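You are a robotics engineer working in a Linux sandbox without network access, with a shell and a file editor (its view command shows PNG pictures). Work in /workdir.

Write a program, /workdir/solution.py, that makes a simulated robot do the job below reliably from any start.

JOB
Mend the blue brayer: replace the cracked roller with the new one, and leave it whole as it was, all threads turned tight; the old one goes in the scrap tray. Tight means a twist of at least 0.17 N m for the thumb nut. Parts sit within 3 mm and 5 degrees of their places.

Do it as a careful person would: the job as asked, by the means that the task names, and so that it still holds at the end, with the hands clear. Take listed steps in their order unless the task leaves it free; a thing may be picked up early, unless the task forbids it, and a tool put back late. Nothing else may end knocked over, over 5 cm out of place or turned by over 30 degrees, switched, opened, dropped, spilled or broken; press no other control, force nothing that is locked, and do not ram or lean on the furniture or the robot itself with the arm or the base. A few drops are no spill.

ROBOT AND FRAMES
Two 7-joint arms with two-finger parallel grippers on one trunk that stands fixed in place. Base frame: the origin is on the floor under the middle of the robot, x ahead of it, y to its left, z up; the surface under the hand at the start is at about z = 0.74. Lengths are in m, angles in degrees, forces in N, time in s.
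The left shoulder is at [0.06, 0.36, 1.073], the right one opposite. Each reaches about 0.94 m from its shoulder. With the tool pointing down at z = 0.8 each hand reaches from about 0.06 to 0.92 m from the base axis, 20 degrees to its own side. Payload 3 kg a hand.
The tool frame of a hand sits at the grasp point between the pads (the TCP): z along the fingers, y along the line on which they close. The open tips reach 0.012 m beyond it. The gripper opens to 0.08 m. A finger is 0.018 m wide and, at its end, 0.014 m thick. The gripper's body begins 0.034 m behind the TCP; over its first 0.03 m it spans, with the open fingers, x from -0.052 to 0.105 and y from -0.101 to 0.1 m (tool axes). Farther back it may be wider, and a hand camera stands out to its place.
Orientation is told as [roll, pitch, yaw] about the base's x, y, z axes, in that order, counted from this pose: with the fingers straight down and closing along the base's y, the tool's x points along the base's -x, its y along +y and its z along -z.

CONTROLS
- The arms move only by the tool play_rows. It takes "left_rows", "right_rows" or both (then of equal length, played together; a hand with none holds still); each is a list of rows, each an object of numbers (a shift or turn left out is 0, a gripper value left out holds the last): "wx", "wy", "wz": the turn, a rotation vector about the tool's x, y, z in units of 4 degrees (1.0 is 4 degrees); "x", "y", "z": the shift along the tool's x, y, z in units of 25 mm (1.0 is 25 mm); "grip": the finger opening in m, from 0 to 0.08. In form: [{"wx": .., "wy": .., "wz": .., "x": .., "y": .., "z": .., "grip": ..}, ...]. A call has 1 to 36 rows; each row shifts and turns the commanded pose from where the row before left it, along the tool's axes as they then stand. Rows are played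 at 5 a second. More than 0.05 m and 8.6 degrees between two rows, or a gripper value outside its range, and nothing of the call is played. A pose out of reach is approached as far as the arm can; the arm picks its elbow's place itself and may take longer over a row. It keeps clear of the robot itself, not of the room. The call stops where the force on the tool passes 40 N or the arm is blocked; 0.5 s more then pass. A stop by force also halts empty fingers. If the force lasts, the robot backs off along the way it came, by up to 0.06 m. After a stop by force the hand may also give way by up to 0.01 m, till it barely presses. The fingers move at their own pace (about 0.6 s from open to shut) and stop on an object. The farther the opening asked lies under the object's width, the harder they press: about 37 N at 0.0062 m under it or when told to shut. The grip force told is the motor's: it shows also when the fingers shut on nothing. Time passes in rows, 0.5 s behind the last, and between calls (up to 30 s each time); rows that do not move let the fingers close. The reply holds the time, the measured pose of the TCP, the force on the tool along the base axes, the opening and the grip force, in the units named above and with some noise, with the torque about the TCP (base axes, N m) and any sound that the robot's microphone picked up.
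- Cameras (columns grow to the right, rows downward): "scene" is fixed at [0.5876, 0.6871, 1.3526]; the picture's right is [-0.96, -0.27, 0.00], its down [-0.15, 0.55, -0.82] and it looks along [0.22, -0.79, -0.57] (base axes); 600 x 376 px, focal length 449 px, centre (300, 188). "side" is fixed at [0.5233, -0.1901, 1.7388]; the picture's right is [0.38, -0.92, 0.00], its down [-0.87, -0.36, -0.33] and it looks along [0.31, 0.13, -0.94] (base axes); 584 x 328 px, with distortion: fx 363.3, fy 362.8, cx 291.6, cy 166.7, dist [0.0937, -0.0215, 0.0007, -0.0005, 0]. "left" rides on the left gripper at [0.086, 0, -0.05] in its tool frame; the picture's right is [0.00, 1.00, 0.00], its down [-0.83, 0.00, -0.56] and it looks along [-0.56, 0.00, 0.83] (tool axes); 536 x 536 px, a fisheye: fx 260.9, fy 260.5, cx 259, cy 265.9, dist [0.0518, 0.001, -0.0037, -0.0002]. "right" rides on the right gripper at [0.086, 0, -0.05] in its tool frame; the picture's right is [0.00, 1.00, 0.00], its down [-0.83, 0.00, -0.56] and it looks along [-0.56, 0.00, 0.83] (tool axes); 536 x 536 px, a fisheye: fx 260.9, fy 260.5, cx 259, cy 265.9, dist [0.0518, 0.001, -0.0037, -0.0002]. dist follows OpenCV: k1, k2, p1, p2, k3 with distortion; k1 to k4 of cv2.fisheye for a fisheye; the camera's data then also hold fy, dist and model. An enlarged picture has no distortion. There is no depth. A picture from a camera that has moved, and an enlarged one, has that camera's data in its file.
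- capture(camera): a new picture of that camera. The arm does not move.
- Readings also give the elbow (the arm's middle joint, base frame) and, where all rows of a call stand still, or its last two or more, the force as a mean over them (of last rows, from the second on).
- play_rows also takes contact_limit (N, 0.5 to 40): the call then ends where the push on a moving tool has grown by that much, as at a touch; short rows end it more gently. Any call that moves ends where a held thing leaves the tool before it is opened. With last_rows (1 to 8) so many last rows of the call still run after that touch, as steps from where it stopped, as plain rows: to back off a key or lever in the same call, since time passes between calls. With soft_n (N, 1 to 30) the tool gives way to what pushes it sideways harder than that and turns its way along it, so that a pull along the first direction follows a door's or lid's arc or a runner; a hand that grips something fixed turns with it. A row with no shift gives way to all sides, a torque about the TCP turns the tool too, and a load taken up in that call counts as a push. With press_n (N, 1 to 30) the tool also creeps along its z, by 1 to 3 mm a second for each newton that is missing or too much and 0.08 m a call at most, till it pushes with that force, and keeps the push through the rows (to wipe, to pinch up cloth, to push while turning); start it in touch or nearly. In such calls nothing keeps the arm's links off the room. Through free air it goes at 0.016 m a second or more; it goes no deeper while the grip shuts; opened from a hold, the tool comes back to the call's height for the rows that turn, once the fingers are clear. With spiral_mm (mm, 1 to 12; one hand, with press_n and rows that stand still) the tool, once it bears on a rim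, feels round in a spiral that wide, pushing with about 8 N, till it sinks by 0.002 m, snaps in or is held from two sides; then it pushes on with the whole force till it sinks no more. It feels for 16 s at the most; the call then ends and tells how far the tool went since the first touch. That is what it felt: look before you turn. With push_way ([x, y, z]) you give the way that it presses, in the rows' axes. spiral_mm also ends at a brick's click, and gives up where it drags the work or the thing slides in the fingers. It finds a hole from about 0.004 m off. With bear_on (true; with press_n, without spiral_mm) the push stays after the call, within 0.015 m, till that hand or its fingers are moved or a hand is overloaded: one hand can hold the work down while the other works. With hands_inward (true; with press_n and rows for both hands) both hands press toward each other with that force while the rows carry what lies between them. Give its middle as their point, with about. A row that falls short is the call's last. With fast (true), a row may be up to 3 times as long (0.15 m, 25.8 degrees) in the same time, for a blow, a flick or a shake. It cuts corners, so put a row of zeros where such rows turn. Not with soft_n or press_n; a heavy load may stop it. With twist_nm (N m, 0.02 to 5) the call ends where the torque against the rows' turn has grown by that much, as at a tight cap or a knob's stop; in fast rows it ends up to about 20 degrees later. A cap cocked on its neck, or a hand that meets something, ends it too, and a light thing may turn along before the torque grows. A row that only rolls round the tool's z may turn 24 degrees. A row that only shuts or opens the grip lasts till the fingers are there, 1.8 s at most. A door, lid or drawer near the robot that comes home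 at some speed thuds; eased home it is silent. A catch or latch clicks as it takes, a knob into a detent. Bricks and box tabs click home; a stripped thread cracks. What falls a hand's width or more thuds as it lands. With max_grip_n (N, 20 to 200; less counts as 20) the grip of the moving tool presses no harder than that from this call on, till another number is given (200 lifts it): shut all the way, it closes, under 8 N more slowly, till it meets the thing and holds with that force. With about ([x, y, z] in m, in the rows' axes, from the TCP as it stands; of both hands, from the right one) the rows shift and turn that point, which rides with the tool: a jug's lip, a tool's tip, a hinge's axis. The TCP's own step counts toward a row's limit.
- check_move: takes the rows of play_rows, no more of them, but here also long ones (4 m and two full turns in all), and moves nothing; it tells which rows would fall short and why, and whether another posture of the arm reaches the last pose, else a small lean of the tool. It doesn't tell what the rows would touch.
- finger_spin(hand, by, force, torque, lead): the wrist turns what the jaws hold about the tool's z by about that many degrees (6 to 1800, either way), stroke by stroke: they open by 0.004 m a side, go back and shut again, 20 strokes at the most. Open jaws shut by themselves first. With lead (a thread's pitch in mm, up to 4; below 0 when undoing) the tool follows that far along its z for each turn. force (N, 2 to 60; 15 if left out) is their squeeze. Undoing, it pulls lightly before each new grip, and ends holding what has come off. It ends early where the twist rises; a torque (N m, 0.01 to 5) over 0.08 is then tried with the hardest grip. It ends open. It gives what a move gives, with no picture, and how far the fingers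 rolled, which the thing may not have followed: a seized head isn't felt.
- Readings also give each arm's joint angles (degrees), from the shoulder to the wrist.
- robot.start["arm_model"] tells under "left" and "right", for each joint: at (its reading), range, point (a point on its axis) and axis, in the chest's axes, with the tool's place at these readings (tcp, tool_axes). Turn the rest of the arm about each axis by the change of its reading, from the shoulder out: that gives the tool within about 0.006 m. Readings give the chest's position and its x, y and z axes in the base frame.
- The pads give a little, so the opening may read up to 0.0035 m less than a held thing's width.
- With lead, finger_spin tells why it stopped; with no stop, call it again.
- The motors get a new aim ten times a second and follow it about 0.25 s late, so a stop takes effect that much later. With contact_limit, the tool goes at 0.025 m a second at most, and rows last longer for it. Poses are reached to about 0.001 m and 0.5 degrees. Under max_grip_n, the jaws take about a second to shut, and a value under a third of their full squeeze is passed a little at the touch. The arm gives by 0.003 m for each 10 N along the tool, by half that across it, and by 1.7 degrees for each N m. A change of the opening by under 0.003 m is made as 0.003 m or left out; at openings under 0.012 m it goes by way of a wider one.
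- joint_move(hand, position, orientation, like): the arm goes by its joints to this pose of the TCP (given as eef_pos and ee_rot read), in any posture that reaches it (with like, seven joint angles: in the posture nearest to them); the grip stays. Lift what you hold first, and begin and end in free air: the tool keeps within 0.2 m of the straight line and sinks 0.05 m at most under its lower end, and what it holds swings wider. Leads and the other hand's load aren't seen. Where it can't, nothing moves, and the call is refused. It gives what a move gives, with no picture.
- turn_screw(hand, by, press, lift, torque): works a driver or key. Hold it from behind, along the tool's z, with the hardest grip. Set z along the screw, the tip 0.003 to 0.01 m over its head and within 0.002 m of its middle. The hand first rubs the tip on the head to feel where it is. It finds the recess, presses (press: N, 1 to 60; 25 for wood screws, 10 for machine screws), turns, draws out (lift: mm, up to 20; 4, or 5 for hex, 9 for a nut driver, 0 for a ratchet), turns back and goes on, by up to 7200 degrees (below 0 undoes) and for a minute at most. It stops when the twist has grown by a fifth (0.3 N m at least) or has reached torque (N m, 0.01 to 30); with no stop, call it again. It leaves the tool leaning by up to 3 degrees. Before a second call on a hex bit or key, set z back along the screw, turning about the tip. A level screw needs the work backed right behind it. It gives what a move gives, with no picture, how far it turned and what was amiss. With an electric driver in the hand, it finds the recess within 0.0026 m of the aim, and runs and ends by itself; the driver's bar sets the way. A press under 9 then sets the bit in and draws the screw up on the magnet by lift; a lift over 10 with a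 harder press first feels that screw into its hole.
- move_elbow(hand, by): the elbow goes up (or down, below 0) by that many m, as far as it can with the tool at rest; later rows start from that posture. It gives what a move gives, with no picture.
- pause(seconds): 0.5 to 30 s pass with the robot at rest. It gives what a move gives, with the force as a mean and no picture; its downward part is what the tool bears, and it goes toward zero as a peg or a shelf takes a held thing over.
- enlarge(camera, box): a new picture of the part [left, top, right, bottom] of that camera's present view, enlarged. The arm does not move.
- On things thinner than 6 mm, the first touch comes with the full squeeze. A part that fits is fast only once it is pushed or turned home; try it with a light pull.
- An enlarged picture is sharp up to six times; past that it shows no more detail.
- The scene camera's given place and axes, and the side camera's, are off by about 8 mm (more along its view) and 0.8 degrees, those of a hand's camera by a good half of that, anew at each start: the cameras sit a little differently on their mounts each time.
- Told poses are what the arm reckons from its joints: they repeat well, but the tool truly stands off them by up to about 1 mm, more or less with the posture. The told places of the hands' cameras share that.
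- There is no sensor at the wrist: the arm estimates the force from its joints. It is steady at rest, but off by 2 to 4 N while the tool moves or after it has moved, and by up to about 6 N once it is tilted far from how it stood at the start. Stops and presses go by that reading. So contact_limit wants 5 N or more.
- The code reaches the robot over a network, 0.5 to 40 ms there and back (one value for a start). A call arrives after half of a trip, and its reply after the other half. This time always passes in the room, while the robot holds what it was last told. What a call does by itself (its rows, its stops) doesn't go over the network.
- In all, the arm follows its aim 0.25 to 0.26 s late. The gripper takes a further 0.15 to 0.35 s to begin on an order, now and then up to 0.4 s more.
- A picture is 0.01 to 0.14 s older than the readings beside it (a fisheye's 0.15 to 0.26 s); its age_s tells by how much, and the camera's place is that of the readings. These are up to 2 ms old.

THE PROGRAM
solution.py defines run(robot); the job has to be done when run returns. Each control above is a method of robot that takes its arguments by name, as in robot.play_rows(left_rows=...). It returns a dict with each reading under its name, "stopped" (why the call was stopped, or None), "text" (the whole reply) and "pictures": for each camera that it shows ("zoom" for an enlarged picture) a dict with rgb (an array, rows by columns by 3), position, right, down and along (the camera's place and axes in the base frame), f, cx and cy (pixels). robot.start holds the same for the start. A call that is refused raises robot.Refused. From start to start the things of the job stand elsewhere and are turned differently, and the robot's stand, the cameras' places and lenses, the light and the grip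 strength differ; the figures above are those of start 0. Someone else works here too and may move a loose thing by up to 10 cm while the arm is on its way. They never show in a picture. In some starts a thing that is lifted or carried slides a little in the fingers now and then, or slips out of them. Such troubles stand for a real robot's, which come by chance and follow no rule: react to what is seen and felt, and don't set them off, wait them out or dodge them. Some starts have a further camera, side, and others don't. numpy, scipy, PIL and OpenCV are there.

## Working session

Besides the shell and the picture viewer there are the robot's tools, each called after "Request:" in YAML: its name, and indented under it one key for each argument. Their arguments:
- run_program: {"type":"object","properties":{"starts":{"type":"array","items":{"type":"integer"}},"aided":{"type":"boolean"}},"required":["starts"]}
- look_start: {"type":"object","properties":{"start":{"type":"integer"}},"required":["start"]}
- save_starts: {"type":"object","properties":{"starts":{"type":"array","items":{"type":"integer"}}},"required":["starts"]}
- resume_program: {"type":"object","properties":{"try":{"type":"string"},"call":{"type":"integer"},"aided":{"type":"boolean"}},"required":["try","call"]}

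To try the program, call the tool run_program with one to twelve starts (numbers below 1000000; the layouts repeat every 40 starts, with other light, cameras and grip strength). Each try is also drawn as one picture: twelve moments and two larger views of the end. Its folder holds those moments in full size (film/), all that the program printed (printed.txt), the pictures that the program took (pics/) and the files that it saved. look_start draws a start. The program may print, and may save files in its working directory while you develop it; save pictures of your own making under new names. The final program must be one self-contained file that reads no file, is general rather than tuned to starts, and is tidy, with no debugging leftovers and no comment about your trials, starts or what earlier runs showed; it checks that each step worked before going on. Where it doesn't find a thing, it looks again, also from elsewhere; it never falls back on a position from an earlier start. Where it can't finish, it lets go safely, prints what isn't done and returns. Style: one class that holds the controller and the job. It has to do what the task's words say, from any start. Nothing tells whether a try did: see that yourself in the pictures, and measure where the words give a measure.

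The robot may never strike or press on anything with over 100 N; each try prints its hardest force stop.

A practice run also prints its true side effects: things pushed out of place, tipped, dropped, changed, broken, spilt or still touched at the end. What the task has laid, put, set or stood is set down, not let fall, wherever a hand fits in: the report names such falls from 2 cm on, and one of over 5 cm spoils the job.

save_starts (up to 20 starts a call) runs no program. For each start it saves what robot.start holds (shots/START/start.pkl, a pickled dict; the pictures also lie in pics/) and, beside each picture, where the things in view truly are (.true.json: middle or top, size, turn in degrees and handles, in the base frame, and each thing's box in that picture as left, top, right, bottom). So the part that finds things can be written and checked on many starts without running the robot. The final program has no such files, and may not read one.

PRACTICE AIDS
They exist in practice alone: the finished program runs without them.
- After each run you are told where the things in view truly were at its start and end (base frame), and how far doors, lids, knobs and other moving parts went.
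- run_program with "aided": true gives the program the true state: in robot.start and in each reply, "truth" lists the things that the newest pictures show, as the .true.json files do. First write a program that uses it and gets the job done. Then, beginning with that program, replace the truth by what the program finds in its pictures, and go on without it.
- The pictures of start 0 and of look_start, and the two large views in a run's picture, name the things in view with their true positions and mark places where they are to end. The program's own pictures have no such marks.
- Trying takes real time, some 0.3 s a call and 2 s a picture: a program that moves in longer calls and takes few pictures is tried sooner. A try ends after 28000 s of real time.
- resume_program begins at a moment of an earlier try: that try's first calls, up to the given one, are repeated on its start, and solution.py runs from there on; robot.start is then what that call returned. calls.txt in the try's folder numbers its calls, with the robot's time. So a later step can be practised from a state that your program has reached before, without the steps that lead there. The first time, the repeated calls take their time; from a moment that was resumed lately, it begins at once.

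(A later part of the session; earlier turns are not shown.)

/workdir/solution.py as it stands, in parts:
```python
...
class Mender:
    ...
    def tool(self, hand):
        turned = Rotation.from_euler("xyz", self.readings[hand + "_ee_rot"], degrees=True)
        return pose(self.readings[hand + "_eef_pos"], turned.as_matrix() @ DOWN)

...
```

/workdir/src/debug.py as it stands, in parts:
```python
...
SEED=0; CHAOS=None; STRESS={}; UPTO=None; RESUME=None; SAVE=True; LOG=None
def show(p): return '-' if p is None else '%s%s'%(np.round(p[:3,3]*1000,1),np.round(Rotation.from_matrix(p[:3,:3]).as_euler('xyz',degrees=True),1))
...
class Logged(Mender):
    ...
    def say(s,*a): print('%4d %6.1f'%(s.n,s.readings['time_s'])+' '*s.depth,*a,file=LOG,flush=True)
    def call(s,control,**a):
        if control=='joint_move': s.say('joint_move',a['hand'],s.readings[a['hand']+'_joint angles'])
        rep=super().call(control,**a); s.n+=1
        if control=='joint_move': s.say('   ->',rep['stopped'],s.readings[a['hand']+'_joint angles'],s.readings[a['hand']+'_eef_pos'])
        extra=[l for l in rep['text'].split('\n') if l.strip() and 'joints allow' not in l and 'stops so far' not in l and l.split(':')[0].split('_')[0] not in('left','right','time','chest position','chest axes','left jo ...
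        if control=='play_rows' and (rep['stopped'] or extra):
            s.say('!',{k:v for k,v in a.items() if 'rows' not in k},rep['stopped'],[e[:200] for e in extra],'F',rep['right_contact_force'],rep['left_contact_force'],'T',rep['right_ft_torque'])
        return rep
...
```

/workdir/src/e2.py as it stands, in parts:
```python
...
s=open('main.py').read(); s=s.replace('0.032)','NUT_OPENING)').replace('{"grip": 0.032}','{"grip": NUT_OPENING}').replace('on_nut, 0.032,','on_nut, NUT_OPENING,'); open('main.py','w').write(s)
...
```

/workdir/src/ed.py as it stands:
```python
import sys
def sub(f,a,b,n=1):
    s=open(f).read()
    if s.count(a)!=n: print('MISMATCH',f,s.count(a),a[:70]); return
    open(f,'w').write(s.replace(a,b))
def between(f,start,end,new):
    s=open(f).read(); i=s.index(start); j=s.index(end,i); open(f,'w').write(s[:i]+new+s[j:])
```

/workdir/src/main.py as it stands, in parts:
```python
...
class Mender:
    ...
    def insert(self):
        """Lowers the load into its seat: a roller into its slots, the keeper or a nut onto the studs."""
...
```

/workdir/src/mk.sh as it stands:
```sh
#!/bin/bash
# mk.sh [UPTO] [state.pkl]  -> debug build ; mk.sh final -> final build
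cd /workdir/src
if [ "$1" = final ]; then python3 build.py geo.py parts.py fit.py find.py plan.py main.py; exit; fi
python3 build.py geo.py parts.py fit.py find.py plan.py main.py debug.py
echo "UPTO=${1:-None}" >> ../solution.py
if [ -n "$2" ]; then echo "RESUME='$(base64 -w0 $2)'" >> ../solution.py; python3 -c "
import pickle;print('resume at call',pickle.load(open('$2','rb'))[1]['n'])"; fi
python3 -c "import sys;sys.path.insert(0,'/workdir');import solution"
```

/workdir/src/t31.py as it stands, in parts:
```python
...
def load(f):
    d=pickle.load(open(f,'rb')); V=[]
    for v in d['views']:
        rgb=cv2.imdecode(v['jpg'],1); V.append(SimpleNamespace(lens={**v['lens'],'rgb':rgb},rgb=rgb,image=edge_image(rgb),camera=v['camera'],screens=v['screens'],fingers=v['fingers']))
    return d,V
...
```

Request:
run_program:
  starts: [480,483,484,485,488,491,494,503,504,506,509,511]
  aided: true

```text
start 480: the program ran to its end; ended at 1086 s after 632 calls; force stops 1, the hardest at 415 N; side effects: none; picture: runs/041_start480/film.png
truly, at the start (base frame, m): brayer frame middle [0.789, -0.077, 0.766], turned -17.0 degrees; new roller middle [0.941, -0.281, 0.762], turned -37.0 degrees; keeper plate middle [0.769, -0.139, 0.786], turned -17.0 degrees; thumb nut middle [0.728, -0.102, 0.789], turned -17.0 degrees; thumb nut middle [0.824, -0.132, 0.789], turned -17.0 degrees; cracked roller middle [0.764, -0.157, 0.77], turned -17.0 degrees; scrap top [0.81, 0.2, 0.744], turned -87.0 degrees; roller cradle middle [0.81, -0.34, 0.758], turned 0.0 degrees
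truly, at the end (base frame, m): brayer frame middle [0.788, -0.077, 0.766], turned -17.0 degrees; new roller middle [0.765, -0.157, 0.77], turned -17.0 degrees; keeper plate middle [0.77, -0.139, 0.786], turned -17.0 degrees; thumb nut middle [0.728, -0.103, 0.789], turned -177.0 degrees; thumb nut middle [0.824, -0.132, 0.789], turned -8.0 degrees; cracked roller middle [0.814, 0.2, 0.766], turned 3.0 degrees; scrap top [0.81, 0.2, 0.744], turned -87.0 degrees; roller cradle middle [0.81, -0.34, 0.758], turned 0.0 degrees; scrap tray middle [0.81, 0.2, 0.755], turned -87.0 degrees
done

start 483: the program ran to its end; ended at 1041 s after 595 calls; force stops 0; side effects: none; picture: runs/041_start483/film.png
truly, at the start (base frame, m): brayer frame middle [0.79, -0.031, 0.766], turned -54.0 degrees; new roller middle [0.812, -0.368, 0.768], turned 105.0 degrees; keeper plate middle [0.738, -0.069, 0.786], turned -54.0 degrees; thumb nut middle [0.727, -0.015, 0.789], turned -54.0 degrees; thumb nut middle [0.785, -0.096, 0.789], turned -54.0 degrees; cracked roller middle [0.722, -0.08, 0.77], turned -54.0 degrees; scrap top [0.81, 0.2, 0.744], turned -87.0 degrees
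truly, at the end (base frame, m): brayer frame middle [0.791, -0.03, 0.766], turned -54.0 degrees; new roller middle [0.723, -0.08, 0.77], turned 126.0 degrees; keeper plate middle [0.74, -0.068, 0.786], turned -54.0 degrees; thumb nut middle [0.728, -0.014, 0.789], turned -68.0 degrees; thumb nut middle [0.786, -0.095, 0.789], turned -43.0 degrees; cracked roller middle [0.81, 0.206, 0.766], turned -177.0 degrees; scrap top [0.811, 0.2, 0.744], turned -87.0 degrees; roller cradle middle [0.815, -0.387, 0.758], turned 1.0 degrees; scrap tray middle [0.811, 0.2, 0.755], turned -87.0 degrees
done

start 484: the program ran to its end; ended at 981 s after 562 calls; force stops 0; side effects: none; picture: runs/041_start484/film.png
truly, at the start (base frame, m): brayer frame middle [0.703, -0.113, 0.766], turned 4.0 degrees; new roller middle [0.751, -0.282, 0.762], turned -21.0 degrees; keeper plate middle [0.708, -0.178, 0.786], turned 4.0 degrees; thumb nut middle [0.656, -0.159, 0.789], turned 4.0 degrees; thumb nut middle [0.756, -0.152, 0.789], turned 4.0 degrees; cracked roller middle [0.709, -0.197, 0.77], turned 4.0 degrees; scrap top [0.71, 0.15, 0.744], turned -87.0 degrees; scrap tray middle [0.71, 0.15, 0.755], turned -87.0 degrees; roller cradle middle [0.718, -0.388, 0.758], turned 16.0 degrees
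truly, at the end (base frame, m): brayer frame middle [0.703, -0.113, 0.766], turned 4.0 degrees; new roller middle [0.709, -0.196, 0.77], turned 4.0 degrees; keeper plate middle [0.708, -0.177, 0.786], turned 4.0 degrees; thumb nut middle [0.656, -0.159, 0.789], turned -13.0 degrees; thumb nut middle [0.756, -0.151, 0.789], turned 12.0 degrees; cracked roller middle [0.713, 0.157, 0.766], turned 4.0 degrees; scrap top [0.71, 0.15, 0.744], turned -87.0 degrees; roller cradle middle [0.718, -0.388, 0.758], turned 16.0 degrees; scrap tray middle [0.71, 0.15, 0.755], turned -87.0 degrees
done

start 485: the program ran to its end; ended at 1125 s after 665 calls; force stops 0; side effects: none; picture: runs/041_start485/film.png
truly, at the start (base frame, m): brayer frame middle [0.743, 0.037, 0.766], turned -23.0 degrees; new roller middle [0.691, -0.165, 0.762], turned 162.0 degrees; keeper plate middle [0.718, -0.022, 0.786], turned -23.0 degrees; thumb nut middle [0.681, 0.018, 0.789], turned -23.0 degrees; thumb nut middle [0.773, -0.021, 0.789], turned -23.0 degrees; cracked roller middle [0.711, -0.04, 0.77], turned -23.0 degrees; scrap top [0.76, 0.25, 0.744], turned -87.0 degrees; roller cradle middle [0.76, -0.29, 0.758], turned 0.0 degrees; scrap tray middle [0.76, 0.25, 0.755], turned -87.0 degrees
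truly, at the end (base frame, m): brayer frame middle [0.744, 0.037, 0.766], turned -23.0 degrees; new roller middle [0.712, -0.04, 0.77], turned 157.0 degrees; keeper plate middle [0.719, -0.022, 0.786], turned -23.0 degrees; thumb nut middle [0.682, 0.019, 0.789], turned -37.0 degrees; thumb nut middle [0.773, -0.021, 0.789], turned -17.0 degrees; cracked roller middle [0.763, 0.248, 0.766], turned 3.0 degrees; scrap top [0.76, 0.25, 0.744], turned -87.0 degrees; roller cradle middle [0.76, -0.29, 0.758], turned 0.0 degrees; scrap tray middle [0.76, 0.25, 0.755], turned -87.0 degrees
done

start 488: the program ran to its end; ended at 978 s after 564 calls; force stops 0; side effects: none; picture: runs/041_start488/film.png
truly, at the start (base frame, m): brayer frame middle [0.742, 0.051, 0.766], turned 46.0 degrees; new roller middle [0.768, -0.231, 0.765], turned 119.0 degrees; keeper plate middle [0.789, 0.006, 0.786], turned 46.0 degrees; thumb nut middle [0.738, -0.014, 0.789], turned 46.0 degrees; thumb nut middle [0.807, 0.057, 0.789], turned 46.0 degrees; cracked roller middle [0.803, -0.008, 0.77], turned 46.0 degrees; scrap top [0.71, 0.25, 0.744], turned -87.0 degrees; scrap tray middle [0.71, 0.25, 0.755], turned -87.0 degrees; roller cradle middle [0.755, -0.325, 0.758], turned -12.0 degrees
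truly, at the end (base frame, m): brayer frame middle [0.743, 0.05, 0.766], turned 45.0 degrees; new roller middle [0.803, -0.008, 0.77], turned -135.0 degrees; keeper plate middle [0.79, 0.005, 0.786], turned 45.0 degrees; thumb nut middle [0.738, -0.015, 0.789], turned 31.0 degrees; thumb nut middle [0.808, 0.057, 0.789], turned 56.0 degrees; cracked roller middle [0.713, 0.248, 0.766], turned 3.0 degrees; scrap top [0.71, 0.25, 0.744], turned -87.0 degrees; roller cradle middle [0.755, -0.325, 0.758], turned -12.0 degrees; scrap tray middle [0.71, 0.25, 0.755], turned -87.0 degrees
done

start 491: the program ran to its end; ended at 1142 s after 659 calls; force stops 0; side effects: none; picture: runs/041_start491/film.png
truly, at the start (base frame, m): brayer frame middle [0.665, -0.076, 0.766], turned 41.0 degrees; new roller middle [0.838, 0.089, 0.762], turned -111.0 degrees; keeper plate middle [0.707, -0.125, 0.786], turned 41.0 degrees; thumb nut middle [0.655, -0.14, 0.789], turned 41.0 degrees; thumb nut middle [0.73, -0.075, 0.789], turned 41.0 degrees; cracked roller middle [0.72, -0.14, 0.77], turned 41.0 degrees; scrap top [0.71, 0.25, 0.744], turned -87.0 degrees; scrap tray middle [0.71, 0.25, 0.755], turned -87.0 degrees; roller cradle middle [0.71, -0.29, 0.758], turned 0.0 degrees
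truly, at the end (base frame, m): brayer frame middle [0.665, -0.076, 0.766], turned 41.0 degrees; new roller middle [0.72, -0.14, 0.77], turned 41.0 degrees; keeper plate middle [0.707, -0.125, 0.786], turned 41.0 degrees; thumb nut middle [0.655, -0.14, 0.789], turned 10.0 degrees; thumb nut middle [0.73, -0.075, 0.789], turned -160.0 degrees; cracked roller middle [0.711, 0.251, 0.766], turned 3.0 degrees; scrap top [0.71, 0.25, 0.744], turned -87.0 degrees; roller cradle middle [0.71, -0.29, 0.758], turned 0.0 degrees; scrap tray middle [0.71, 0.25, 0.755], turned -87.0 degrees
done

start 494: the program ran to its end; ended at 971 s after 563 calls; force stops 0; side effects: none; picture: runs/041_start494/film.png
truly, at the start (base frame, m): brayer frame middle [0.756, 0.033, 0.766], turned -7.0 degrees; new roller middle [0.566, -0.083, 0.762], turned 90.0 degrees; keeper plate middle [0.748, -0.031, 0.786], turned -7.0 degrees; thumb nut middle [0.701, -0.003, 0.789], turned -7.0 degrees; thumb nut middle [0.801, -0.015, 0.789], turned -7.0 degrees; cracked roller middle [0.746, -0.051, 0.77], turned -7.0 degrees; scrap top [0.71, 0.3, 0.744], turned -87.0 degrees; scrap tray middle [0.71, 0.3, 0.755], turned -87.0 degrees; roller cradle middle [0.71, -0.24, 0.758], turned 0.0 degrees
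truly, at the end (base frame, m): brayer frame middle [0.756, 0.033, 0.766], turned -7.0 degrees; new roller middle [0.746, -0.05, 0.77], turned -7.0 degrees; keeper plate middle [0.748, -0.032, 0.786], turned -7.0 degrees; thumb nut middle [0.702, -0.002, 0.789], turned -77.0 degrees; thumb nut middle [0.801, -0.015, 0.79], turned -100.0 degrees; cracked roller middle [0.711, 0.298, 0.766], turned 3.0 degrees; scrap top [0.71, 0.3, 0.744], turned -87.0 degrees; scrap tray middle [0.71, 0.3, 0.755], turned -87.0 degrees; roller cradle middle [0.71, -0.24, 0.758], turned 0.0 degrees
done

start 503: the program ran to its end; ended at 995 s after 577 calls; force stops 0; side effects: none; picture: runs/041_start503/film.png
truly, at the start (base frame, m): brayer frame middle [0.663, -0.11, 0.766], turned -35.0 degrees; new roller middle [0.866, -0.151, 0.762], turned 91.0 degrees; keeper plate middle [0.626, -0.163, 0.786], turned -35.0 degrees; thumb nut middle [0.598, -0.115, 0.789], turned -35.0 degrees; thumb nut middle [0.68, -0.173, 0.789], turned -35.0 degrees; cracked roller middle [0.615, -0.179, 0.77], turned -35.0 degrees; scrap top [0.71, 0.2, 0.744], turned -87.0 degrees; scrap tray middle [0.71, 0.2, 0.755], turned -87.0 degrees; roller cradle middle [0.71, -0.34, 0.758], turned 0.0 degrees
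truly, at the end (base frame, m): brayer frame middle [0.661, -0.109, 0.766], turned -35.0 degrees; new roller middle [0.614, -0.178, 0.77], turned -35.0 degrees; keeper plate middle [0.625, -0.162, 0.786], turned -35.0 degrees; thumb nut middle [0.596, -0.114, 0.789], turned -46.0 degrees; thumb nut middle [0.678, -0.172, 0.789], turned -23.0 degrees; cracked roller middle [0.713, 0.199, 0.766], turned 3.0 degrees; scrap top [0.71, 0.2, 0.744], turned -87.0 degrees; roller cradle middle [0.71, -0.34, 0.758], turned 0.0 degrees; scrap tray middle [0.71, 0.2, 0.755], turned -87.0 degrees
done

start 504: the program ran to its end; ended at 1116 s after 636 calls; force stops 0; side effects: none; picture: runs/041_start504/film.png
truly, at the start (base frame, m): brayer frame middle [0.68, -0.121, 0.766], turned -30.0 degrees; new roller middle [0.596, -0.29, 0.762], turned -8.0 degrees; keeper plate middle [0.647, -0.176, 0.786], turned -30.0 degrees; thumb nut middle [0.615, -0.132, 0.789], turned -30.0 degrees; thumb nut middle [0.702, -0.182, 0.789], turned -30.0 degrees; cracked roller middle [0.638, -0.193, 0.77], turned -30.0 degrees; scrap top [0.71, 0.15, 0.744], turned -87.0 degrees; roller cradle middle [0.71, -0.39, 0.758], turned 0.0 degrees; scrap tray middle [0.71, 0.15, 0.755], turned -87.0 degrees
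truly, at the end (base frame, m): brayer frame middle [0.681, -0.121, 0.766], turned -30.0 degrees; new roller middle [0.639, -0.194, 0.77], turned -30.0 degrees; keeper plate middle [0.649, -0.177, 0.786], turned -30.0 degrees; thumb nut middle [0.616, -0.132, 0.789], turned -44.0 degrees; thumb nut middle [0.703, -0.183, 0.789], turned -49.0 degrees; cracked roller middle [0.71, 0.149, 0.766], turned 3.0 degrees; scrap top [0.711, 0.15, 0.744], turned -87.0 degrees; roller cradle middle [0.71, -0.39, 0.758], turned 0.0 degrees; scrap tray middle [0.711, 0.15, 0.755], turned -87.0 degrees
done

start 506: the program ran to its end; ended at 1043 s after 601 calls; force stops 0; side effects: none; picture: runs/041_start506/film.png
truly, at the start (base frame, m): brayer frame middle [0.719, -0.143, 0.766], turned 19.0 degrees; new roller middle [0.862, -0.207, 0.762], turned -91.0 degrees; keeper plate middle [0.739, -0.204, 0.786], turned 19.0 degrees; thumb nut middle [0.685, -0.199, 0.789], turned 19.0 degrees; thumb nut middle [0.78, -0.167, 0.789], turned 19.0 degrees; cracked roller middle [0.746, -0.223, 0.77], turned 19.0 degrees; scrap top [0.76, 0.15, 0.744], turned -87.0 degrees; scrap tray middle [0.76, 0.15, 0.755], turned -87.0 degrees
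truly, at the end (base frame, m): brayer frame middle [0.718, -0.143, 0.766], turned 18.0 degrees; new roller middle [0.745, -0.223, 0.77], turned -162.0 degrees; keeper plate middle [0.74, -0.205, 0.786], turned 19.0 degrees; thumb nut middle [0.684, -0.199, 0.789], turned 5.0 degrees; thumb nut middle [0.779, -0.167, 0.789], turned -2.0 degrees; cracked roller middle [0.76, 0.156, 0.766], turned 3.0 degrees; scrap top [0.76, 0.15, 0.744], turned -87.0 degrees; roller cradle middle [0.76, -0.39, 0.758], turned 0.0 degrees; scrap tray middle [0.76, 0.15, 0.755], turned -87.0 degrees
done

start 509: the program ran to its end; ended at 775 s after 466 calls; force stops 0; side effects: none; picture: runs/041_start509/film.png
truly, at the start (base frame, m): brayer frame middle [0.691, 0.023, 0.766], turned 1.0 degrees; new roller middle [0.825, 0.087, 0.762], turned -96.0 degrees; keeper plate middle [0.692, -0.042, 0.786], turned 1.0 degrees; thumb nut middle [0.642, -0.02, 0.789], turned 1.0 degrees; thumb nut middle [0.742, -0.018, 0.789], turned 1.0 degrees; cracked roller middle [0.693, -0.061, 0.77], turned 1.0 degrees; scrap top [0.76, 0.25, 0.744], turned -87.0 degrees; roller cradle middle [0.76, -0.29, 0.758], turned 0.0 degrees; scrap tray middle [0.76, 0.25, 0.755], turned -87.0 degrees
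truly, at the end (base frame, m): brayer frame middle [0.669, 0.022, 0.766], turned 10.0 degrees; new roller middle [0.746, -0.415, 0.762], turned 180.0 degrees; keeper plate middle [0.706, -0.516, 0.75], turned 0.0 degrees; thumb nut middle [0.645, -0.215, 0.748], turned -99.0 degrees; thumb nut middle [0.645, -0.314, 0.748], turned -77.0 degrees; cracked roller middle [0.711, 0.227, 0.782], turned 1.0 degrees; scrap top [0.766, 0.249, 0.744], turned -87.0 degrees; roller cradle middle [0.76, -0.29, 0.758], turned 0.0 degrees; scrap tray middle [0.766, 0.249, 0.755], turned -87.0 degrees
FAILED step 5 call 460 RuntimeError: the cracked roller would not go where it belongs

start 511: the program ran to its end; ended at 998 s after 570 calls; force stops 2, the hardest at 181 N; side effects: none; picture: runs/041_start511/film.png
truly, at the start (base frame, m): brayer frame middle [0.737, -0.189, 0.766], turned 11.0 degrees; new roller middle [0.753, -0.344, 0.77], turned 1.0 degrees; keeper plate middle [0.75, -0.252, 0.786], turned 11.0 degrees; thumb nut middle [0.696, -0.239, 0.789], turned 11.0 degrees; thumb nut middle [0.794, -0.22, 0.789], turned 11.0 degrees; cracked roller middle [0.753, -0.271, 0.77], turned 11.0 degrees; scrap top [0.71, 0.15, 0.744], turned -87.0 degrees; scrap tray middle [0.71, 0.15, 0.755], turned -87.0 degrees; roller cradle middle [0.754, -0.384, 0.758], turned 1.0 degrees
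truly, at the end (base frame, m): brayer frame middle [0.737, -0.189, 0.766], turned 11.0 degrees; new roller middle [0.754, -0.271, 0.77], turned 11.0 degrees; keeper plate middle [0.75, -0.252, 0.786], turned 12.0 degrees; thumb nut middle [0.696, -0.24, 0.789], turned 24.0 degrees; thumb nut middle [0.794, -0.22, 0.789], turned 25.0 degrees; cracked roller middle [0.71, 0.15, 0.766], turned 3.0 degrees; scrap top [0.71, 0.15, 0.744], turned -87.0 degrees; roller cradle middle [0.754, -0.384, 0.758], turned 1.0 degrees; scrap tray middle [0.71, 0.15, 0.755], turned -87.0 degrees
done
```

```bash
cd /workdir/runs; for s in 480 511; do echo "== $s"; n=$(grep -n -i "! .*\(force\|blocked\)" 041_start$s/log.txt | head -1 | cut -d: -f1); sed -n "$((n-9)),$((n+9))p" 041_start$s/log.txt | cut -c1-330; done
```

```text
== 480
 463  741.2    nut_rise near thumb nut -> 0.0061 gaps 0.0274 0.0318 F [-0.7, 0.2, -1.6]
 475  773.9    turn_down near thumb nut 24 -> False gaps 0.0274 0.0237 F [-0.7, 1.5, -0.7]
 478  777.2     match brayer 1 True share [0.7] step [-0.1  0.1 -0.   0.   0.  -0. ] err[-1.3  1.5  0. ] yaw -4.1/-5.0 tilt 0
 478  777.2     match near thumb nut 1 True share [0.76] step [ 0.2  0.1 -1.9 -0.   0.  -0. ] err[-0.2  1.3  0.3] yaw 85.9/112.0 tilt 0
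 478  777.2    nut_rise near thumb nut -> 0.0043 gaps 0.0274 0.0318 F [0.1, 0.9, -1.9]
 490  810.2    turn_down near thumb nut 24 -> False gaps 0.0274 0.0237 F [-1.6, 2.0, 0.8]
 493  813.3     match brayer 1 True share [0.69] step [-0.1  0.2 -0.   0.  -0.  -0. ] err[-1.4  1.6 -0. ] yaw -4.1/-5.0 tilt 0
 493  813.3     match near thumb nut 1 True share [0.77] step [ 0.2  0.2 -2.1 -0.   0.  -0. ] err[-0.4  1.5  0.1] yaw 85.9/108.0 tilt 0
 493  813.3    nut_rise near thumb nut -> 0.0021 gaps 0.0274 0.0314 F [-0.1, 1.0, 0.3]
 505  856.4     ! {'twist_nm': 0.25} stopped in row 3 (right hand): the force on the tool passed its limit at 415 N (the readings are from after the stop); the commanded pose is now the measured one ['stopped in row 3 (right hand): the force on the tool passed its limit at 415 N (the readings are from after the stop); the comman
 505  856.4    turn_down near thumb nut 8 -> False gaps 0.0278 0.0 F [-0.1, 1.2, 0.3]
 508  859.3     match brayer 1 True share [0.71] step [ 1.1 -0.1 -0.   0.  -0.   0.1] err[-0.3  1.5 -0. ] yaw -4.0/-5.0 tilt 0
 508  859.3     match near thumb nut 1 True share [0.73] step [ 0.1  0.6 -1.5 -0.   0.   0. ] err[-0.7  1.2  0.7] yaw 86.0/-76.0 tilt 0
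 508  859.3    nut_rise near thumb nut -> 0.0007 gaps 0.0274 0.0318 F [-1.4, 1.9, 0.2]
 510  864.6     ! {'twist_nm': 0.25} stopped in row 11 (right hand): the torque grew by the amount asked; the commanded pose is now the measured one ['stopped in row 11 (right hand): the torque grew by the amount asked; the commanded pose is now the measured one'] F [-1.7, 0.0, 0.1] [-0.5, -0.1, 1.2] T [-0.02, -0.09, -0.26]
 512  868.4     ! {'twist_nm': 0.25} stopped in row 2 (right hand): the torque grew by the amount asked; the commanded pose is now the measured one ['stopped in row 2 (right hand): the torque grew by the amount asked; the commanded pose is now the measured one'] F [0.5, -1.5, -0.1] [-0.9, -0.5, 2.8] T [-0.07, -0.02, -0.16]
 514  871.6     ! {'twist_nm': 0.25} stopped in row 2 (right hand): the torque grew by the amount asked; the commanded pose is now the measured one ['stopped in row 2 (right hand): the torque grew by the amount asked; the commanded pose is now the measured one'] F [-1.1, -1.1, 1.5] [-0.6, -1.0, 2.5] T [-0.1, -0.09, -0.32]
 516  874.6     ! {'twist_nm': 0.25} stopped in row 2 (right hand): the torque grew by the amount asked; the commanded pose is now the measured one ['stopped in row 2 (right hand): the torque grew by the amount asked; the commanded pose is now the measured one'] F [-1.5, -0.1, -0.6] [-0.1, -2.2, 1.3] T [-0.14, -0.26, -0.41]
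 516  874.6    turn_down near thumb nut 8 -> True gaps 0.0274 0.0233 F [-1.5, -0.1, -0.6]
== 511
  50   85.2 choose_bench -> [ 675. -180.  740.][  0.   0. -10.] gaps 0.08 0.08 F [0.1, -1.4, -0.2]
  50   85.2 take brayer Way(right,[ 745.6 -233.7  796.5][180.    0.  -78.7])
  55   92.2  match brayer 2 True share [0.73] step [ 0.2 -0.  -0.   0.   0.   0. ] err[-0.2  0.4 -0. ] yaw 11.3/11.0 tilt 0
  59   98.0   ease right [ 745.8 -233.7  796.5][180.    0.  -78.7] -> 0.0007 gaps 0.08 0.0359 F [-0.2, -0.6, 0.2]
  60   99.2  close_on right [ 745.8 -233.7  796.5][180.    0.  -78.7] -> True gaps 0.08 0.0253 F [-0.7, -0.3, 0.0]
  60   99.2 take -> True
  60   99.2 lay [ 675. -180.  740.][  0.   0. -10.]
  64  102.3  match brayer 2 True share [0.72] step [-0.   1.   0.8  0.5  0.1  0.1] err[-0.4 -0.1  0.1] yaw -9.8/-10.0 tilt 1
  67  104.9  steer miss 3 [ 0.1  0.1 -1.  -0.1 -0.3 -0.2]
  68  107.0   ! {'contact_limit': 9} stopped in row 5 (right hand): the force on the tool changed by as much as was asked; the commanded pose now lies on the row's line, as far along as the tool got ["stopped in row 5 (right hand): the force on the tool changed by as much as was asked; the commanded pose now lies on the row's li
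  68  107.0  ease right [ 674.2 -184.4  794.3][-179.9   -0.5 -100.1] -> 0.0018 gaps 0.08 0.0253 F [-0.6, -0.9, -5.5]
  73  110.5  match brayer 2 True share [0.74] step [ 0.5  0.  -0.  -0.   0.   0.1] err[-0.3  0.3 -0. ] yaw -9.9/-10.0 tilt 0
  73  110.5 lay -> True
  73  110.5 choose_bench -> [ 675.5 -180.1  740. ][-0.   0.  -9.9] gaps 0.08 0.0363 F [0.5, -1.4, -0.2]
  75  115.2 joint_move right [-27.8, 13.2, 16.2, 120.9, -5.2, 46.6, -8.5]
  76  116.5    -> None [-11.2, 12.8, -0.9, 121.0, 0.1, 46.2, -12.2] [0.6201, -0.48, 0.9496]
  79  121.6 match brayer 1 True share [0.62, 0.62] step [ 0.7  0.2  0.  -0.   0.   0.1] err[ 0.4  0.4 -0. ] yaw -9.8/-10.0 tilt 0
  82  125.7  steer miss 3 [ 0.1  0.8 -0.9  0.1 -0.1  0.1]
  83  129.1  ease left [696.8 -61.8 759.5][-180.    20.    80.2] -> 0.0007 gaps 0.05 0.0363 F [0.3, -0.1, -1.3]
```

```bash
cd /workdir/runs; grep -n "STEP 5" -A62 041_start509/log.txt | cut -c1-200; echo; grep -n "nut_rise\|turn_down\|STEP 9\|STEP 10" 041_start494/log.txt | cut -c1-90
```

```text
134: 319  542.2 =========== STEP 5 cpu 45 [-9.4, 42.1, 30.2, 112.5, -3.6, 21.7, -64.4] [-14.7, 12.7, 2.6, 121.2, -0.7, 45.8, -11.5]
135- 319  542.2 bring cracked roller
136- 319  542.2  choose_bench -> [676.2 -19.2 740. ][-0.   0.   9.7] gaps 0.0505 0.0365 F [-0.7, -1.7, 0.9]
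137- 319  542.2  take cracked roller Way(left,[661.6 -66.9 775.8][149.8  21.  177.9])
138- 323  549.2   match brayer 1 True share [0.71] step [ 0.4 -0.7 -0.  -0.  -0.   0.2] err[ 0.5 -0.4  0. ] yaw 9.9/10.0 tilt 0
139- 327  554.8    ease left [662.3 -67.5 775.8][149.8  21.  178.1] -> 0.0006 gaps 0.0562 0.0365 F [-0.6, -2.3, 0.9]
140- 328  556.4   close_on left [662.3 -67.5 775.8][149.8  21.  178.1] -> True gaps 0.0433 0.0365 F [-0.6, -2.2, 0.9]
141- 328  556.4  take -> True
142- 328  556.4  scrap
143- 334  564.7   match scrap tray 4 False share [0.39, 0.39] step [ 0.  0.  0. -0.  0. -0.] err[ 0.3  0.4 -0. ] yaw 3.1/-87.0 tilt 0
144- 334  564.7   find scrap tray
145- 339  574.4    match scrap tray 1 True share [0.54, 0.54] step [ 0.4  3.  -0.  -0.  -0.  -0.3] err[ 0.3  0.3 -0. ] yaw 3.1/-87.0 tilt 0
146- 339  574.4    spot left scrap tray True [760.3 250.3 740. ][-0.  -0.   3.1] err[ 0.3  0.3 -0. ] yaw 3.1/-87.0 tilt 0 cpu 1.4 [0.54, 0.54]
147- 339  574.4  scrap -> False
148- 339  574.4  scrap
149- 345  581.6   match scrap tray 4 False share [0.35, 0.35] step [ 0.  0.  0.  0.  0. -0.] err[ 0.3  0.3 -0. ] yaw 3.1/-87.0 tilt 0
150- 345  581.6   find scrap tray
151- 350  591.3    match scrap tray 1 True share [0.54, 0.54] step [ 0.6  3.2  0.  -0.  -0.  -0.1] err[ 0.6  0.1 -0. ] yaw 3.1/-87.0 tilt 0
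152- 350  591.3    spot left scrap tray True [760.6 250.1 740. ][-0.  -0.   3.1] err[ 0.6  0.1 -0. ] yaw 3.1/-87.0 tilt 0 cpu 1.3 [0.54, 0.54]
153- 350  591.3  scrap -> False
154- 350  591.3  scrap
155- 356  598.5   match scrap tray 4 False share [0.38, 0.32] step [-0.  0.  0. -0.  0. -0.] err[ 0.6  0.1 -0. ] yaw 3.1/-87.0 tilt 0
156- 356  598.5   find scrap tray
157- 361  608.0    match scrap tray 1 True share [0.54, 0.53] step [ 0.4  2.7 -0.  -0.  -0.  -0.6] err[ 0.3  0.  -0. ] yaw 3.1/-87.0 tilt 0
158- 361  608.0    spot left scrap tray True [760.3 250.  740. ][-0.  -0.   3.1] err[ 0.3  0.  -0. ] yaw 3.1/-87.0 tilt 0 cpu 1.3 [0.54, 0.53]
159- 361  608.0  scrap -> False
160- 361  608.0  scrap
161- 367  615.3   match scrap tray 4 False share [0.37, 0.34] step [ 0.  0.  0. -0.  0.  0.] err[ 0.3  0.  -0. ] yaw 3.1/-87.0 tilt 0
162- 367  615.3   find scrap tray
163- 372  624.7    match scrap tray 1 True share [0.53, 0.51] step [ 0.4  2.9 -0.  -0.  -0.  -0.3] err[ 0.3  0.2 -0. ] yaw 3.1/-87.0 tilt 0
164- 372  624.7    spot left scrap tray True [760.3 250.2 740. ][-0.  -0.   3.1] err[ 0.3  0.2 -0. ] yaw 3.1/-87.0 tilt 0 cpu 1.2 [0.53, 0.51]
165- 372  624.7  scrap -> False
166- 372  624.7  scrap
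167- 378  631.9   match scrap tray 4 False share [0.39, 0.37] step [ 0.  0.  0. -0. -0.  0.] err[ 0.3  0.2 -0. ] yaw 3.1/-87.0 tilt 0
168- 378  631.9   find scrap tray
169- 383  641.5    match scrap tray 1 True share [0.52, 0.51] step [ 0.4  3.  -0.  -0.  -0.  -0.3] err[ 0.3  0.1 -0. ] yaw 3.1/-87.0 tilt 0
170- 383  641.5    spot left scrap tray True [760.3 250.1 740. ][-0.  -0.   3.1] err[ 0.3  0.1 -0. ] yaw 3.1/-87.0 tilt 0 cpu 1.3 [0.52, 0.51]
171- 383  641.5  scrap -> False
172- 383  641.5  scrap
173- 389  648.7   match scrap tray 4 False share [0.38, 0.33] step [ 0.  0.  0.  0.  0. -0.] err[ 0.3  0.1 -0. ] yaw 3.1/-87.0 tilt 0
174- 389  648.7   find scrap tray
175- 394  658.2    match scrap tray 1 True share [0.54, 0.53] step [ 0.5  3.  -0.  -0.  -0.  -0.2] err[ 0.2  0.2 -0. ] yaw 3.1/-87.0 tilt 0
176- 394  658.2    spot left scrap tray True [760.2 250.2 740. ][-0.  -0.   3.1] err[ 0.2  0.2 -0. ] yaw 3.1/-87.0 tilt 0 cpu 1.3 [0.54, 0.53]
177- 394  658.2  scrap -> False
178- 394  658.2  scrap
179- 400  665.4   match scrap tray 4 False share [0.37, 0.36] step [ 0.  0.  0. -0.  0.  0.] err[ 0.2  0.2 -0. ] yaw 3.1/-87.0 tilt 0
180- 400  665.4   find scrap tray
181- 405  674.9    match scrap tray 1 True share [0.54, 0.53] step [ 0.4  3.2 -0.  -0.  -0.  -0.1] err[ 0.2  0.4 -0. ] yaw 3.1/-87.0 tilt 0
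182- 405  674.9    spot left scrap tray True [760.2 250.4 740. ][-0.  -0.   3.1] err[ 0.2  0.4 -0. ] yaw 3.1/-87.0 tilt 0 cpu 1.2 [0.54, 0.53]
183- 405  674.9  scrap -> False
184- 405  674.9  scrap
185- 411  682.1   match scrap tray 4 False share [0.35, 0.36] step [-0.  0.  0.  0.  0. -0.] err[ 0.2  0.4 -0. ] yaw 3.1/-87.0 tilt 0
186- 411  682.1   find scrap tray
187- 416  691.6    match scrap tray 1 True share [0.5, 0.48] step [ 3.7  2.5  0.   0.  -0.   0.1] err[0.3 0.3 0. ] yaw 3.2/-87.0 tilt 0
188- 416  691.6    spot left scrap tray True [760.3 250.3 740. ][ 0.  -0.   3.2] err[0.3 0.3 0. ] yaw 3.2/-87.0 tilt 0 cpu 1.3 [0.5, 0.48]
189- 416  691.6  scrap -> False
190- 416  691.6  scrap
191- 422  698.9   match scrap tray 4 False share [0.45, 0.43] step [ 0.  0. -0. -0.  0.  0.] err[0.3 0.3 0. ] yaw 3.2/-87.0 tilt 0
192- 422  698.9   find scrap tray
193- 427  708.4    match scrap tray 1 True share [0.54, 0.53] step [ 0.6  3.1 -0.  -0.  -0.  -0.3] err[ 0.3  0.2 -0. ] yaw 3.1/-87.0 tilt 0
194- 427  708.4    spot left scrap tray True [760.3 250.2 740. ][-0.  -0.   3.1] err[ 0.3  0.2 -0. ] yaw 3.1/-87.0 tilt 0 cpu 1.3 [0.54, 0.53]
195- 427  708.4  scrap -> False
196- 427  708.4  scrap

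43:  91  133.0  nut_rise near thumb nut -> 0.0003 gaps 0.0277 0.0321 F [-0.1, -1.4, 0.9]
46: 100  151.2  nut_rise near thumb nut -> 0.0013 gaps 0.0277 0.0315 F [-0.3, -1.0, 0.6]
49: 139  248.6  nut_rise near thumb nut -> 0.0061 gaps 0.0275 0.0315 F [0.6, -1.2, -0.9]
67: 164  281.4  nut_rise far thumb nut -> 0.0005 gaps 0.0275 0.0319 F [0.7, -2.1, -0.5]
70: 173  299.3  nut_rise far thumb nut -> 0.0015 gaps 0.0275 0.0319 F [0.7, -1.8, 0.5]
73: 212  393.8  nut_rise far thumb nut -> 0.0064 gaps 0.0275 0.0315 F [0.2, -1.5, -0.7]
160: 371  589.9 =========== STEP 9 cpu 42 [-7.8, 54.2, 30.1, 97.3, -8.9, 28.6, -71.6] [4.0
178: 398  637.7    nut_rise near thumb nut -> 0.0061 gaps 0.0275 0.0326 F [2.0, -1.7, -1.5
179: 410  670.2    turn_down near thumb nut 24 -> False gaps 0.0273 0.0238 F [-3.0, -3.0, 
182: 413  673.3    nut_rise near thumb nut -> 0.0043 gaps 0.0273 0.0319 F [0.8, -1.4, -0.5
184: 425  706.1    turn_down near thumb nut 24 -> False gaps 0.0273 0.024 F [0.9, -0.7, -1
187: 428  709.4    nut_rise near thumb nut -> 0.0025 gaps 0.0273 0.0319 F [0.7, -1.7, -0.2
189: 440  748.5    turn_down near thumb nut 8 -> False gaps 0.0273 0.0231 F [0.4, -3.2, -0
192: 443  751.8    nut_rise near thumb nut -> 0.0006 gaps 0.0273 0.0321 F [-0.2, -1.9, -1.
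197: 451  770.1    turn_down near thumb nut 8 -> True gaps 0.0273 0.0233 F [0.0, -1.9, 0.3
200: 454  773.0    nut_rise near thumb nut -> 0.0005 gaps 0.0273 0.0323 F [0.9, -1.2, 0.9]
201: 455  774.5 =========== STEP 10 cpu 44 [-7.8, 54.7, 30.2, 96.6, -9.4, 29.4, -72.6] [4.
221: 485  811.7    nut_rise far thumb nut -> 0.0064 gaps 0.0273 0.0323 F [1.0, -2.2, -0.2]
222: 497  845.1    turn_down far thumb nut 24 -> False gaps 0.0273 0.0235 F [-0.3, -0.4, 2
225: 500  848.1    nut_rise far thumb nut -> 0.0044 gaps 0.0273 0.0317 F [0.7, -1.4, -1.0]
227: 512  879.1    turn_down far thumb nut 24 -> False gaps 0.0273 0.0235 F [1.9, -0.8, -0
230: 515  881.8    nut_rise far thumb nut -> 0.0027 gaps 0.0273 0.0315 F [0.9, -2.2, -0.2]
236: 531  929.7    turn_down far thumb nut 8 -> True gaps 0.0273 0.0238 F [-0.4, -1.0, 0.0
239: 534  932.8    nut_rise far thumb nut -> 0.0012 gaps 0.0273 0.0317 F [0.1, -1.4, 0.1]
```

```bash
cd /workdir/runs; grep -n "passed its limit" -B3 -A4 041_start511/log.txt | sed "s/(the readings are from after the stop); the commanded pose is now the measured one//g; s/\['stopped.*'\] F/F/" | cut -c1-230; echo; grep -h "passed its limit" 041_start480/log.txt | sed "s/.*\] F/F/"; sed -n 492,510p 041_start480/calls.txt | tr '\n' ';'; echo; sed -n 230,240p 041_start494/log.txt | sed "s/: the torque.*'\] F/ F/" | cut -c1-200; echo; grep -l "passed its limit" 0*/log.txt | tr '\n' ' '
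```

```text
55- 146  262.0  lift_off near thumb nut -> True gaps 0.0277 0.0241 F [0.6, -0.7, -2.4]
56- 146  262.0 set_aside near thumb nut [Way(right,)]
57- 146  262.0  lay [ 595. -370.  740.][0. 0. 0.]
58: 147  268.7   ! {} stopped in row 20 (right hand): the force on the tool passed its limit at 181 N  F [0.1, -0.8, 0.1] [2.2, 2.3, 1.7] T [0.13, 0.39, 0.07]
59: 149  271.8   ! {} stopped in row 5 (right hand): the force on the tool passed its limit at 40 N  F [-5.4, -0.6, 14.4] [2.4, 1.5, 0.6] T [0.23, 0.35, 0.18]
60- 153  275.3   match near thumb nut 1 False share [0.21, 0.25] step [-0.  0. -0.  0. -0. -0.] err[  1.6 -19.   12.7] yaw 0.2/-88.0 tilt 0
61- 156  277.8   steer miss 3 [-0.7  0.1 -2.7 -0.1 -0.1 -0.2]
62- 157  278.9    ! {'contact_limit': 9} stopped in row 3 (right hand): the force on the tool changed by as much as was asked; the commanded pose now lies on the row's line, as far along as the tool got ["stopped in row 3 (right h
63- 158  280.0    ! {'contact_limit': 9} stopped in row 3 (right hand): the force on the tool changed by as much as was asked; the commanded pose now lies on the row's line, as far along as the tool got ["stopped in row 3 (right h

F [-0.1, 1.2, 0.3] [1.5, -4.2, -0.5] T [-0.05, -0.03, -0.06]
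492 813.3 s pause;493 813.3 s enlarge;494 816.0 s play_rows;495 819.7 s play_rows;496 823.4 s play_rows;497 827.7 s play_rows;498 832.2 s play_rows;499 836.1 s play_rows;500 839.8 s play_rows;501 844.0 s play_rows;502 848.5 s play_rows;503 852.2 s play_rows;504 855.3 s play_rows;505 856.4 s play_rows;506 858.3 s play_rows;507 859.3 s pause;508 859.3 s enlarge;509 861.9 s play_rows;510 864.6 s play_rows;
 515  881.8    nut_rise far thumb nut -> 0.0027 gaps 0.0273 0.0315 F [0.9, -2.2, -0.2]
 517  887.5     ! {'twist_nm': 0.25} stopped in row 7 (right hand) F [0.2, -0.1, -0.1] [-0.1, 1.1, 1.0] T [0.42, -0.14, 0.07]
 521  898.7     ! {'twist_nm': 0.25} stopped in row 4 (right hand) F [-0.6, -1.4, 0.3] [-1.5, -1.0, 0.6] T [0.4, -0.26, 0.01]
 527  920.7     ! {'twist_nm': 0.25} stopped in row 6 (right hand) F [0.3, -1.2, -0.5] [0.1, -0.3, 0.5] T [0.32, -0.08, -0.08]
 529  925.5     ! {'twist_nm': 0.25} stopped in row 5 (right hand) F [-0.7, -0.8, -0.8] [0.2, -1.5, 0.2] T [0.25, -0.2, 0.08]
 531  929.7     ! {'twist_nm': 0.25} stopped in row 4 (right hand) F [-0.4, -1.0, 0.0] [-0.3, 0.1, 1.0] T [0.21, -0.16, 0.08]
 531  929.7    turn_down far thumb nut 8 -> True gaps 0.0273 0.0238 F [-0.4, -1.0, 0.0]
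 534  932.8     match brayer 1 True share [0.68] step [-0.3  0.4 -0.  -0.  -0.  -0.2] err[-1.4 -0.4 -0. ] yaw -1.4/-1.0 tilt 0
 534  932.8     match far thumb nut 1 True share [0.68] step [ 0.2 -0.1 -1.4  0.   0.   0. ] err[-1.3 -0.5  0.2] yaw 88.6/-94.0 tilt 0
 534  932.8    nut_rise far thumb nut -> 0.0012 gaps 0.0273 0.0317 F [0.1, -1.4, 0.1]
 535  934.4 =========== STEP 11 cpu 45 [-7.7, 54.7, 30.1, 96.9, -9.8, 28.8, -72.8] [11.3, 57.1, 23.3, 67.3, -22.3, 59.8, -52.9]

029_start123/log.txt 033_start256/log.txt 036_start363/log.txt 036_start364/log.txt 036_start366/log.txt 036_start367/log.txt 036_start374/log.txt 036_start376/log.txt 036_start386/log.txt 036_start389/log.txt 036_start394/log.txt 041_start480/log.txt 041_start511/log.txt 
```

```bash
cd /workdir/runs; ls 041_start511/film 041_start480/film | tr '\n' ' '; sed -n 64,80p 041_start511/log.txt | sed "s/: the force on the tool changed.*\] F/ F/" | cut -c1-190; python3 - <<'E'
import pickle,numpy as np,sys
sys.path.insert(0,'../src')
from debug import show
for r,k in (('041_start511',2),('041_start480',9)):
    d=pickle.load(open(f'{r}/state{k:02d}.pkl','rb'))[1]
    print(r,d['n'],[show(p) for p in d['places']],d['table'])
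E
```

```text
041_start480/film: 00_0s.png 01_37s.png 02_74s.png 03_130s.png 04_181s.png 05_257s.png 06_359s.png 07_500s.png 08_660s.png 09_813s.png 10_951s.png 11_1086s.png  041_start511/film: 00_0s.png 01_39s.png 02_76s.png 03_117s.png 04_169s.png 05_238s.png 06_299s.png 07_420s.png 08_585s.png 09_732s.png 10_859s.png 11_998s.png  158  280.0   ease right [ 594.8 -369.4  753.8][-180.     0.1  180. ] -> 0.0142 gaps 0.0276 0.0255 F [0.5, 0.2, -0.1]
 162  283.5   match near thumb nut 1 False share [0.07, 0.08] step [0. 0. 0. 0. 0. 0.] err[  2. -19.   0.] yaw 0.0/-88.0 tilt 0
 162  283.5   find near thumb nut
 167  288.8    match near thumb nut 1 True share [0.58, 0.58] step [ 0.2 -0.2 -0.   0.  -0.  -0. ] err[ 0.7 -0.7 -0. ] yaw 0.0/-88.0 tilt 0
 167  288.8    spot right near thumb nut True [ 593.7 -351.7  740. ][ 0. -0.  0.] err[ 0.7 -0.7 -0. ] yaw 0.0/-88.0 tilt 0 cpu 0.6 [0.58, 0.58]
 167  288.8  lay -> True
 167  288.8 =========== STEP 3 cpu 31 [12.3, 64.3, 25.6, 73.2, -5.8, 40.0, -72.3] [12.0, 22.8, 2.3, 97.9, -1.1, 59.0, 14.7]
 167  288.8 unscrew far thumb nut
 167  288.8  reach_nut far thumb nut
 171  293.2   match brayer 2 True share [0.68] step [ 0.1  0.2 -0.   0.  -0.   0.5] err[ 0.2 -0.  -0. ] yaw -9.4/-10.0 tilt 0
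 175  299.0   ease right [ 725.7 -188.6  803. ][-180.    -0.   -99.4] -> 0.0006 gaps 0.0276 0.0325 F [-0.7, -0.7, 0.0]
 178  301.4   match brayer 1 True share [0.67] step [-0.1 -0.2 -0.  -0.   0.  -0.1] err[ 0.1 -0.2 -0. ] yaw -9.5/-10.0 tilt 0
 178  301.4   match far thumb nut 1 True share [0.71] step [ 0.3 -0.2  0.3  0.   0.   0. ] err[-0.3 -0.6  0.3] yaw 80.5/-10.0 tilt 0
 178  301.4  nut_rise far thumb nut -> 0.0003 gaps 0.0276 0.0325 F [-0.2, -0.4, 0.4]
 187  319.8   match brayer 1 True share [0.64] step [-1.3 -0.1  0.  -0.   0.  -0.3] err[-1. -0. -0.] yaw -9.8/-10.0 tilt 0
 187  319.8   match far thumb nut 1 True share [0.72] step [ 0.3 -0.3  1.2  0.   0.   0. ] err[-0.5  0.3  0.5] yaw 80.2/-6.0 tilt 0
 187  319.8  nut_rise far thumb nut -> 0.0015 gaps 0.0276 0.0325 F [0.5, -0.3, 0.8]
041_start511 84 ['[907.2 -98.  742.8][ 0.2 27.7  6.9]', '[709.9 151.  740. ][ 0.  -0.   3.4]', '[ 676.3 -180.   740. ][-0.   0.  -9.8]', '-', '[ 753.7 -344.4  771. ][-0.  -0.3  1.4]', '-', '-', '-', '[ 754.6 -384.6  740. ][ 0.  -0.   1.4]'] {'front': np.float64(0.5250000000000001), 'right': np.float64(-0.5999999999999999)}
041_start480 434 ['[1020.9   25.8  741.1][-1.  27.3 -4.8]', '[811.9 201.6 740. ][ 0.  -0.   3.4]', '[ 715.4 -128.   740. ][-0.  -0.  -4.5]', '[812.7 201.5 766.6][ 0.  -0.   3.3]', '-', '-', '[ 754.7 -241.8  740. ][-0. -0. -0.]', '[ 694.1 -342.3  740. ][-0.  0.  0.]', '[ 810.2 -338.7  740. ][ 0.  -0.   0.1]'] {'front': np.float64(0.6240000000000003), 'right': np.float64(-0.6719999999999999)}
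```

View /workdir/runs/041_start511/film.png

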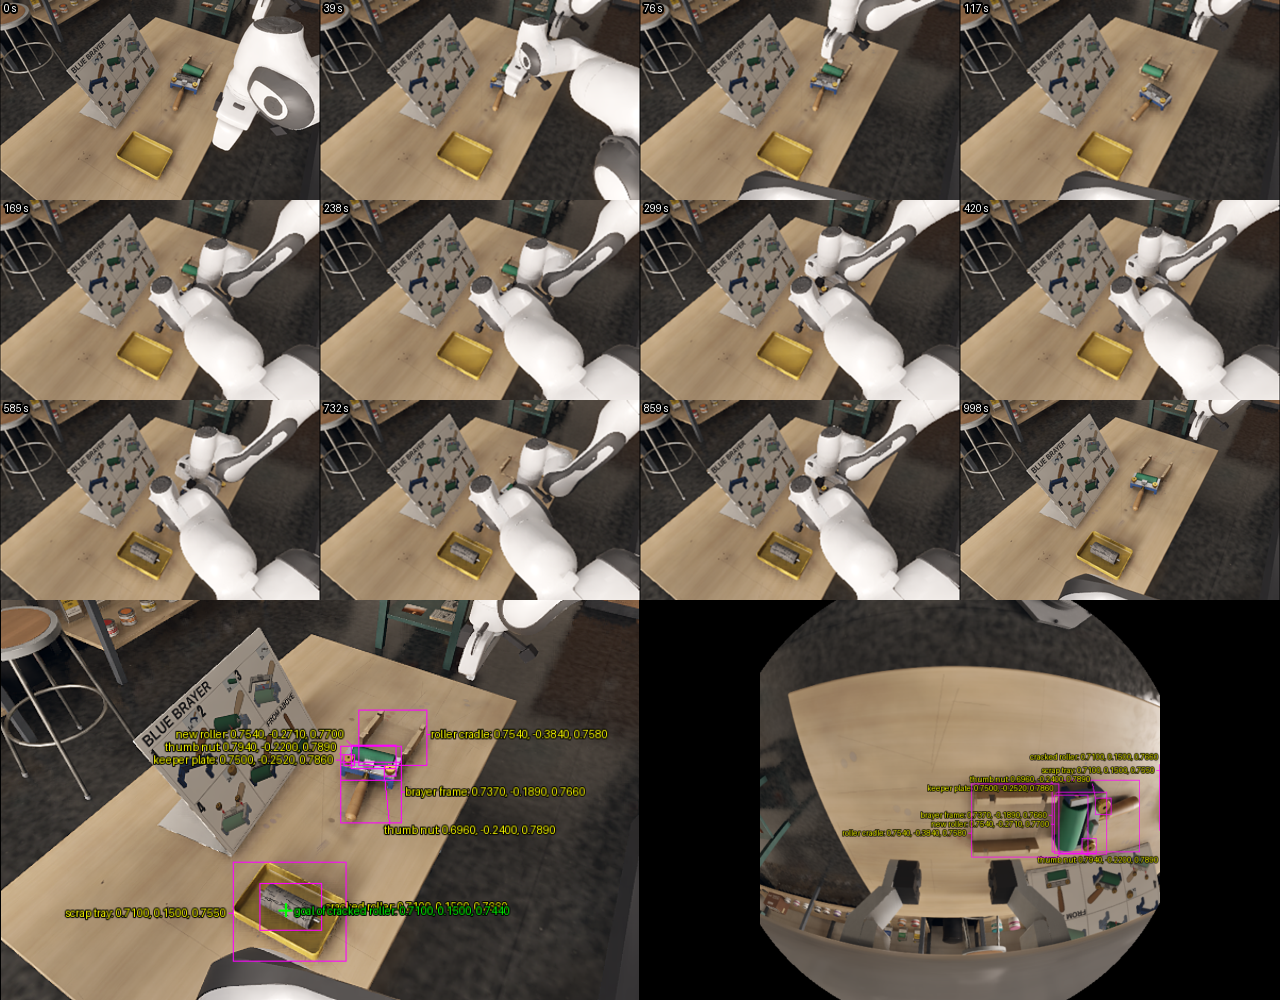

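```bash
cd /workdir/src; python3 - <<'E'
from ed import *
sub('debug.py',"        if control=='joint_move': s.say('   ->'","""        if VERBOSE and VERBOSE[0]<=s.n<=VERBOSE[1]: s.say('v',control,len(a.get('right_rows',[])),show(s.tool('right')),'gap',rep['right_finger_gap'],rep['right_gripper_force'],'F',rep['right_contact_force'],'T',rep['right_ft_torque'],'L',show(s.tool('left')),rep['left_finger_gap'],rep['left_contact_force'],rep['right_joint angles'],[l for l in rep['text'].split('\\\\n') if 'sound' in l or 'hear' in l])
        if VERBOSE and s.n>VERBOSE[1]: raise RuntimeError('enough')
        if control=='joint_move': s.say('   ->'""")
sub('debug.py','SEED=0;','VERBOSE=None; SEED=0;')
E
./mk.sh 10 ../runs/041_start480/state09.pkl; echo "VERBOSE=(492,508)" >> ../solution.py
```

```text
resume at call 434
```

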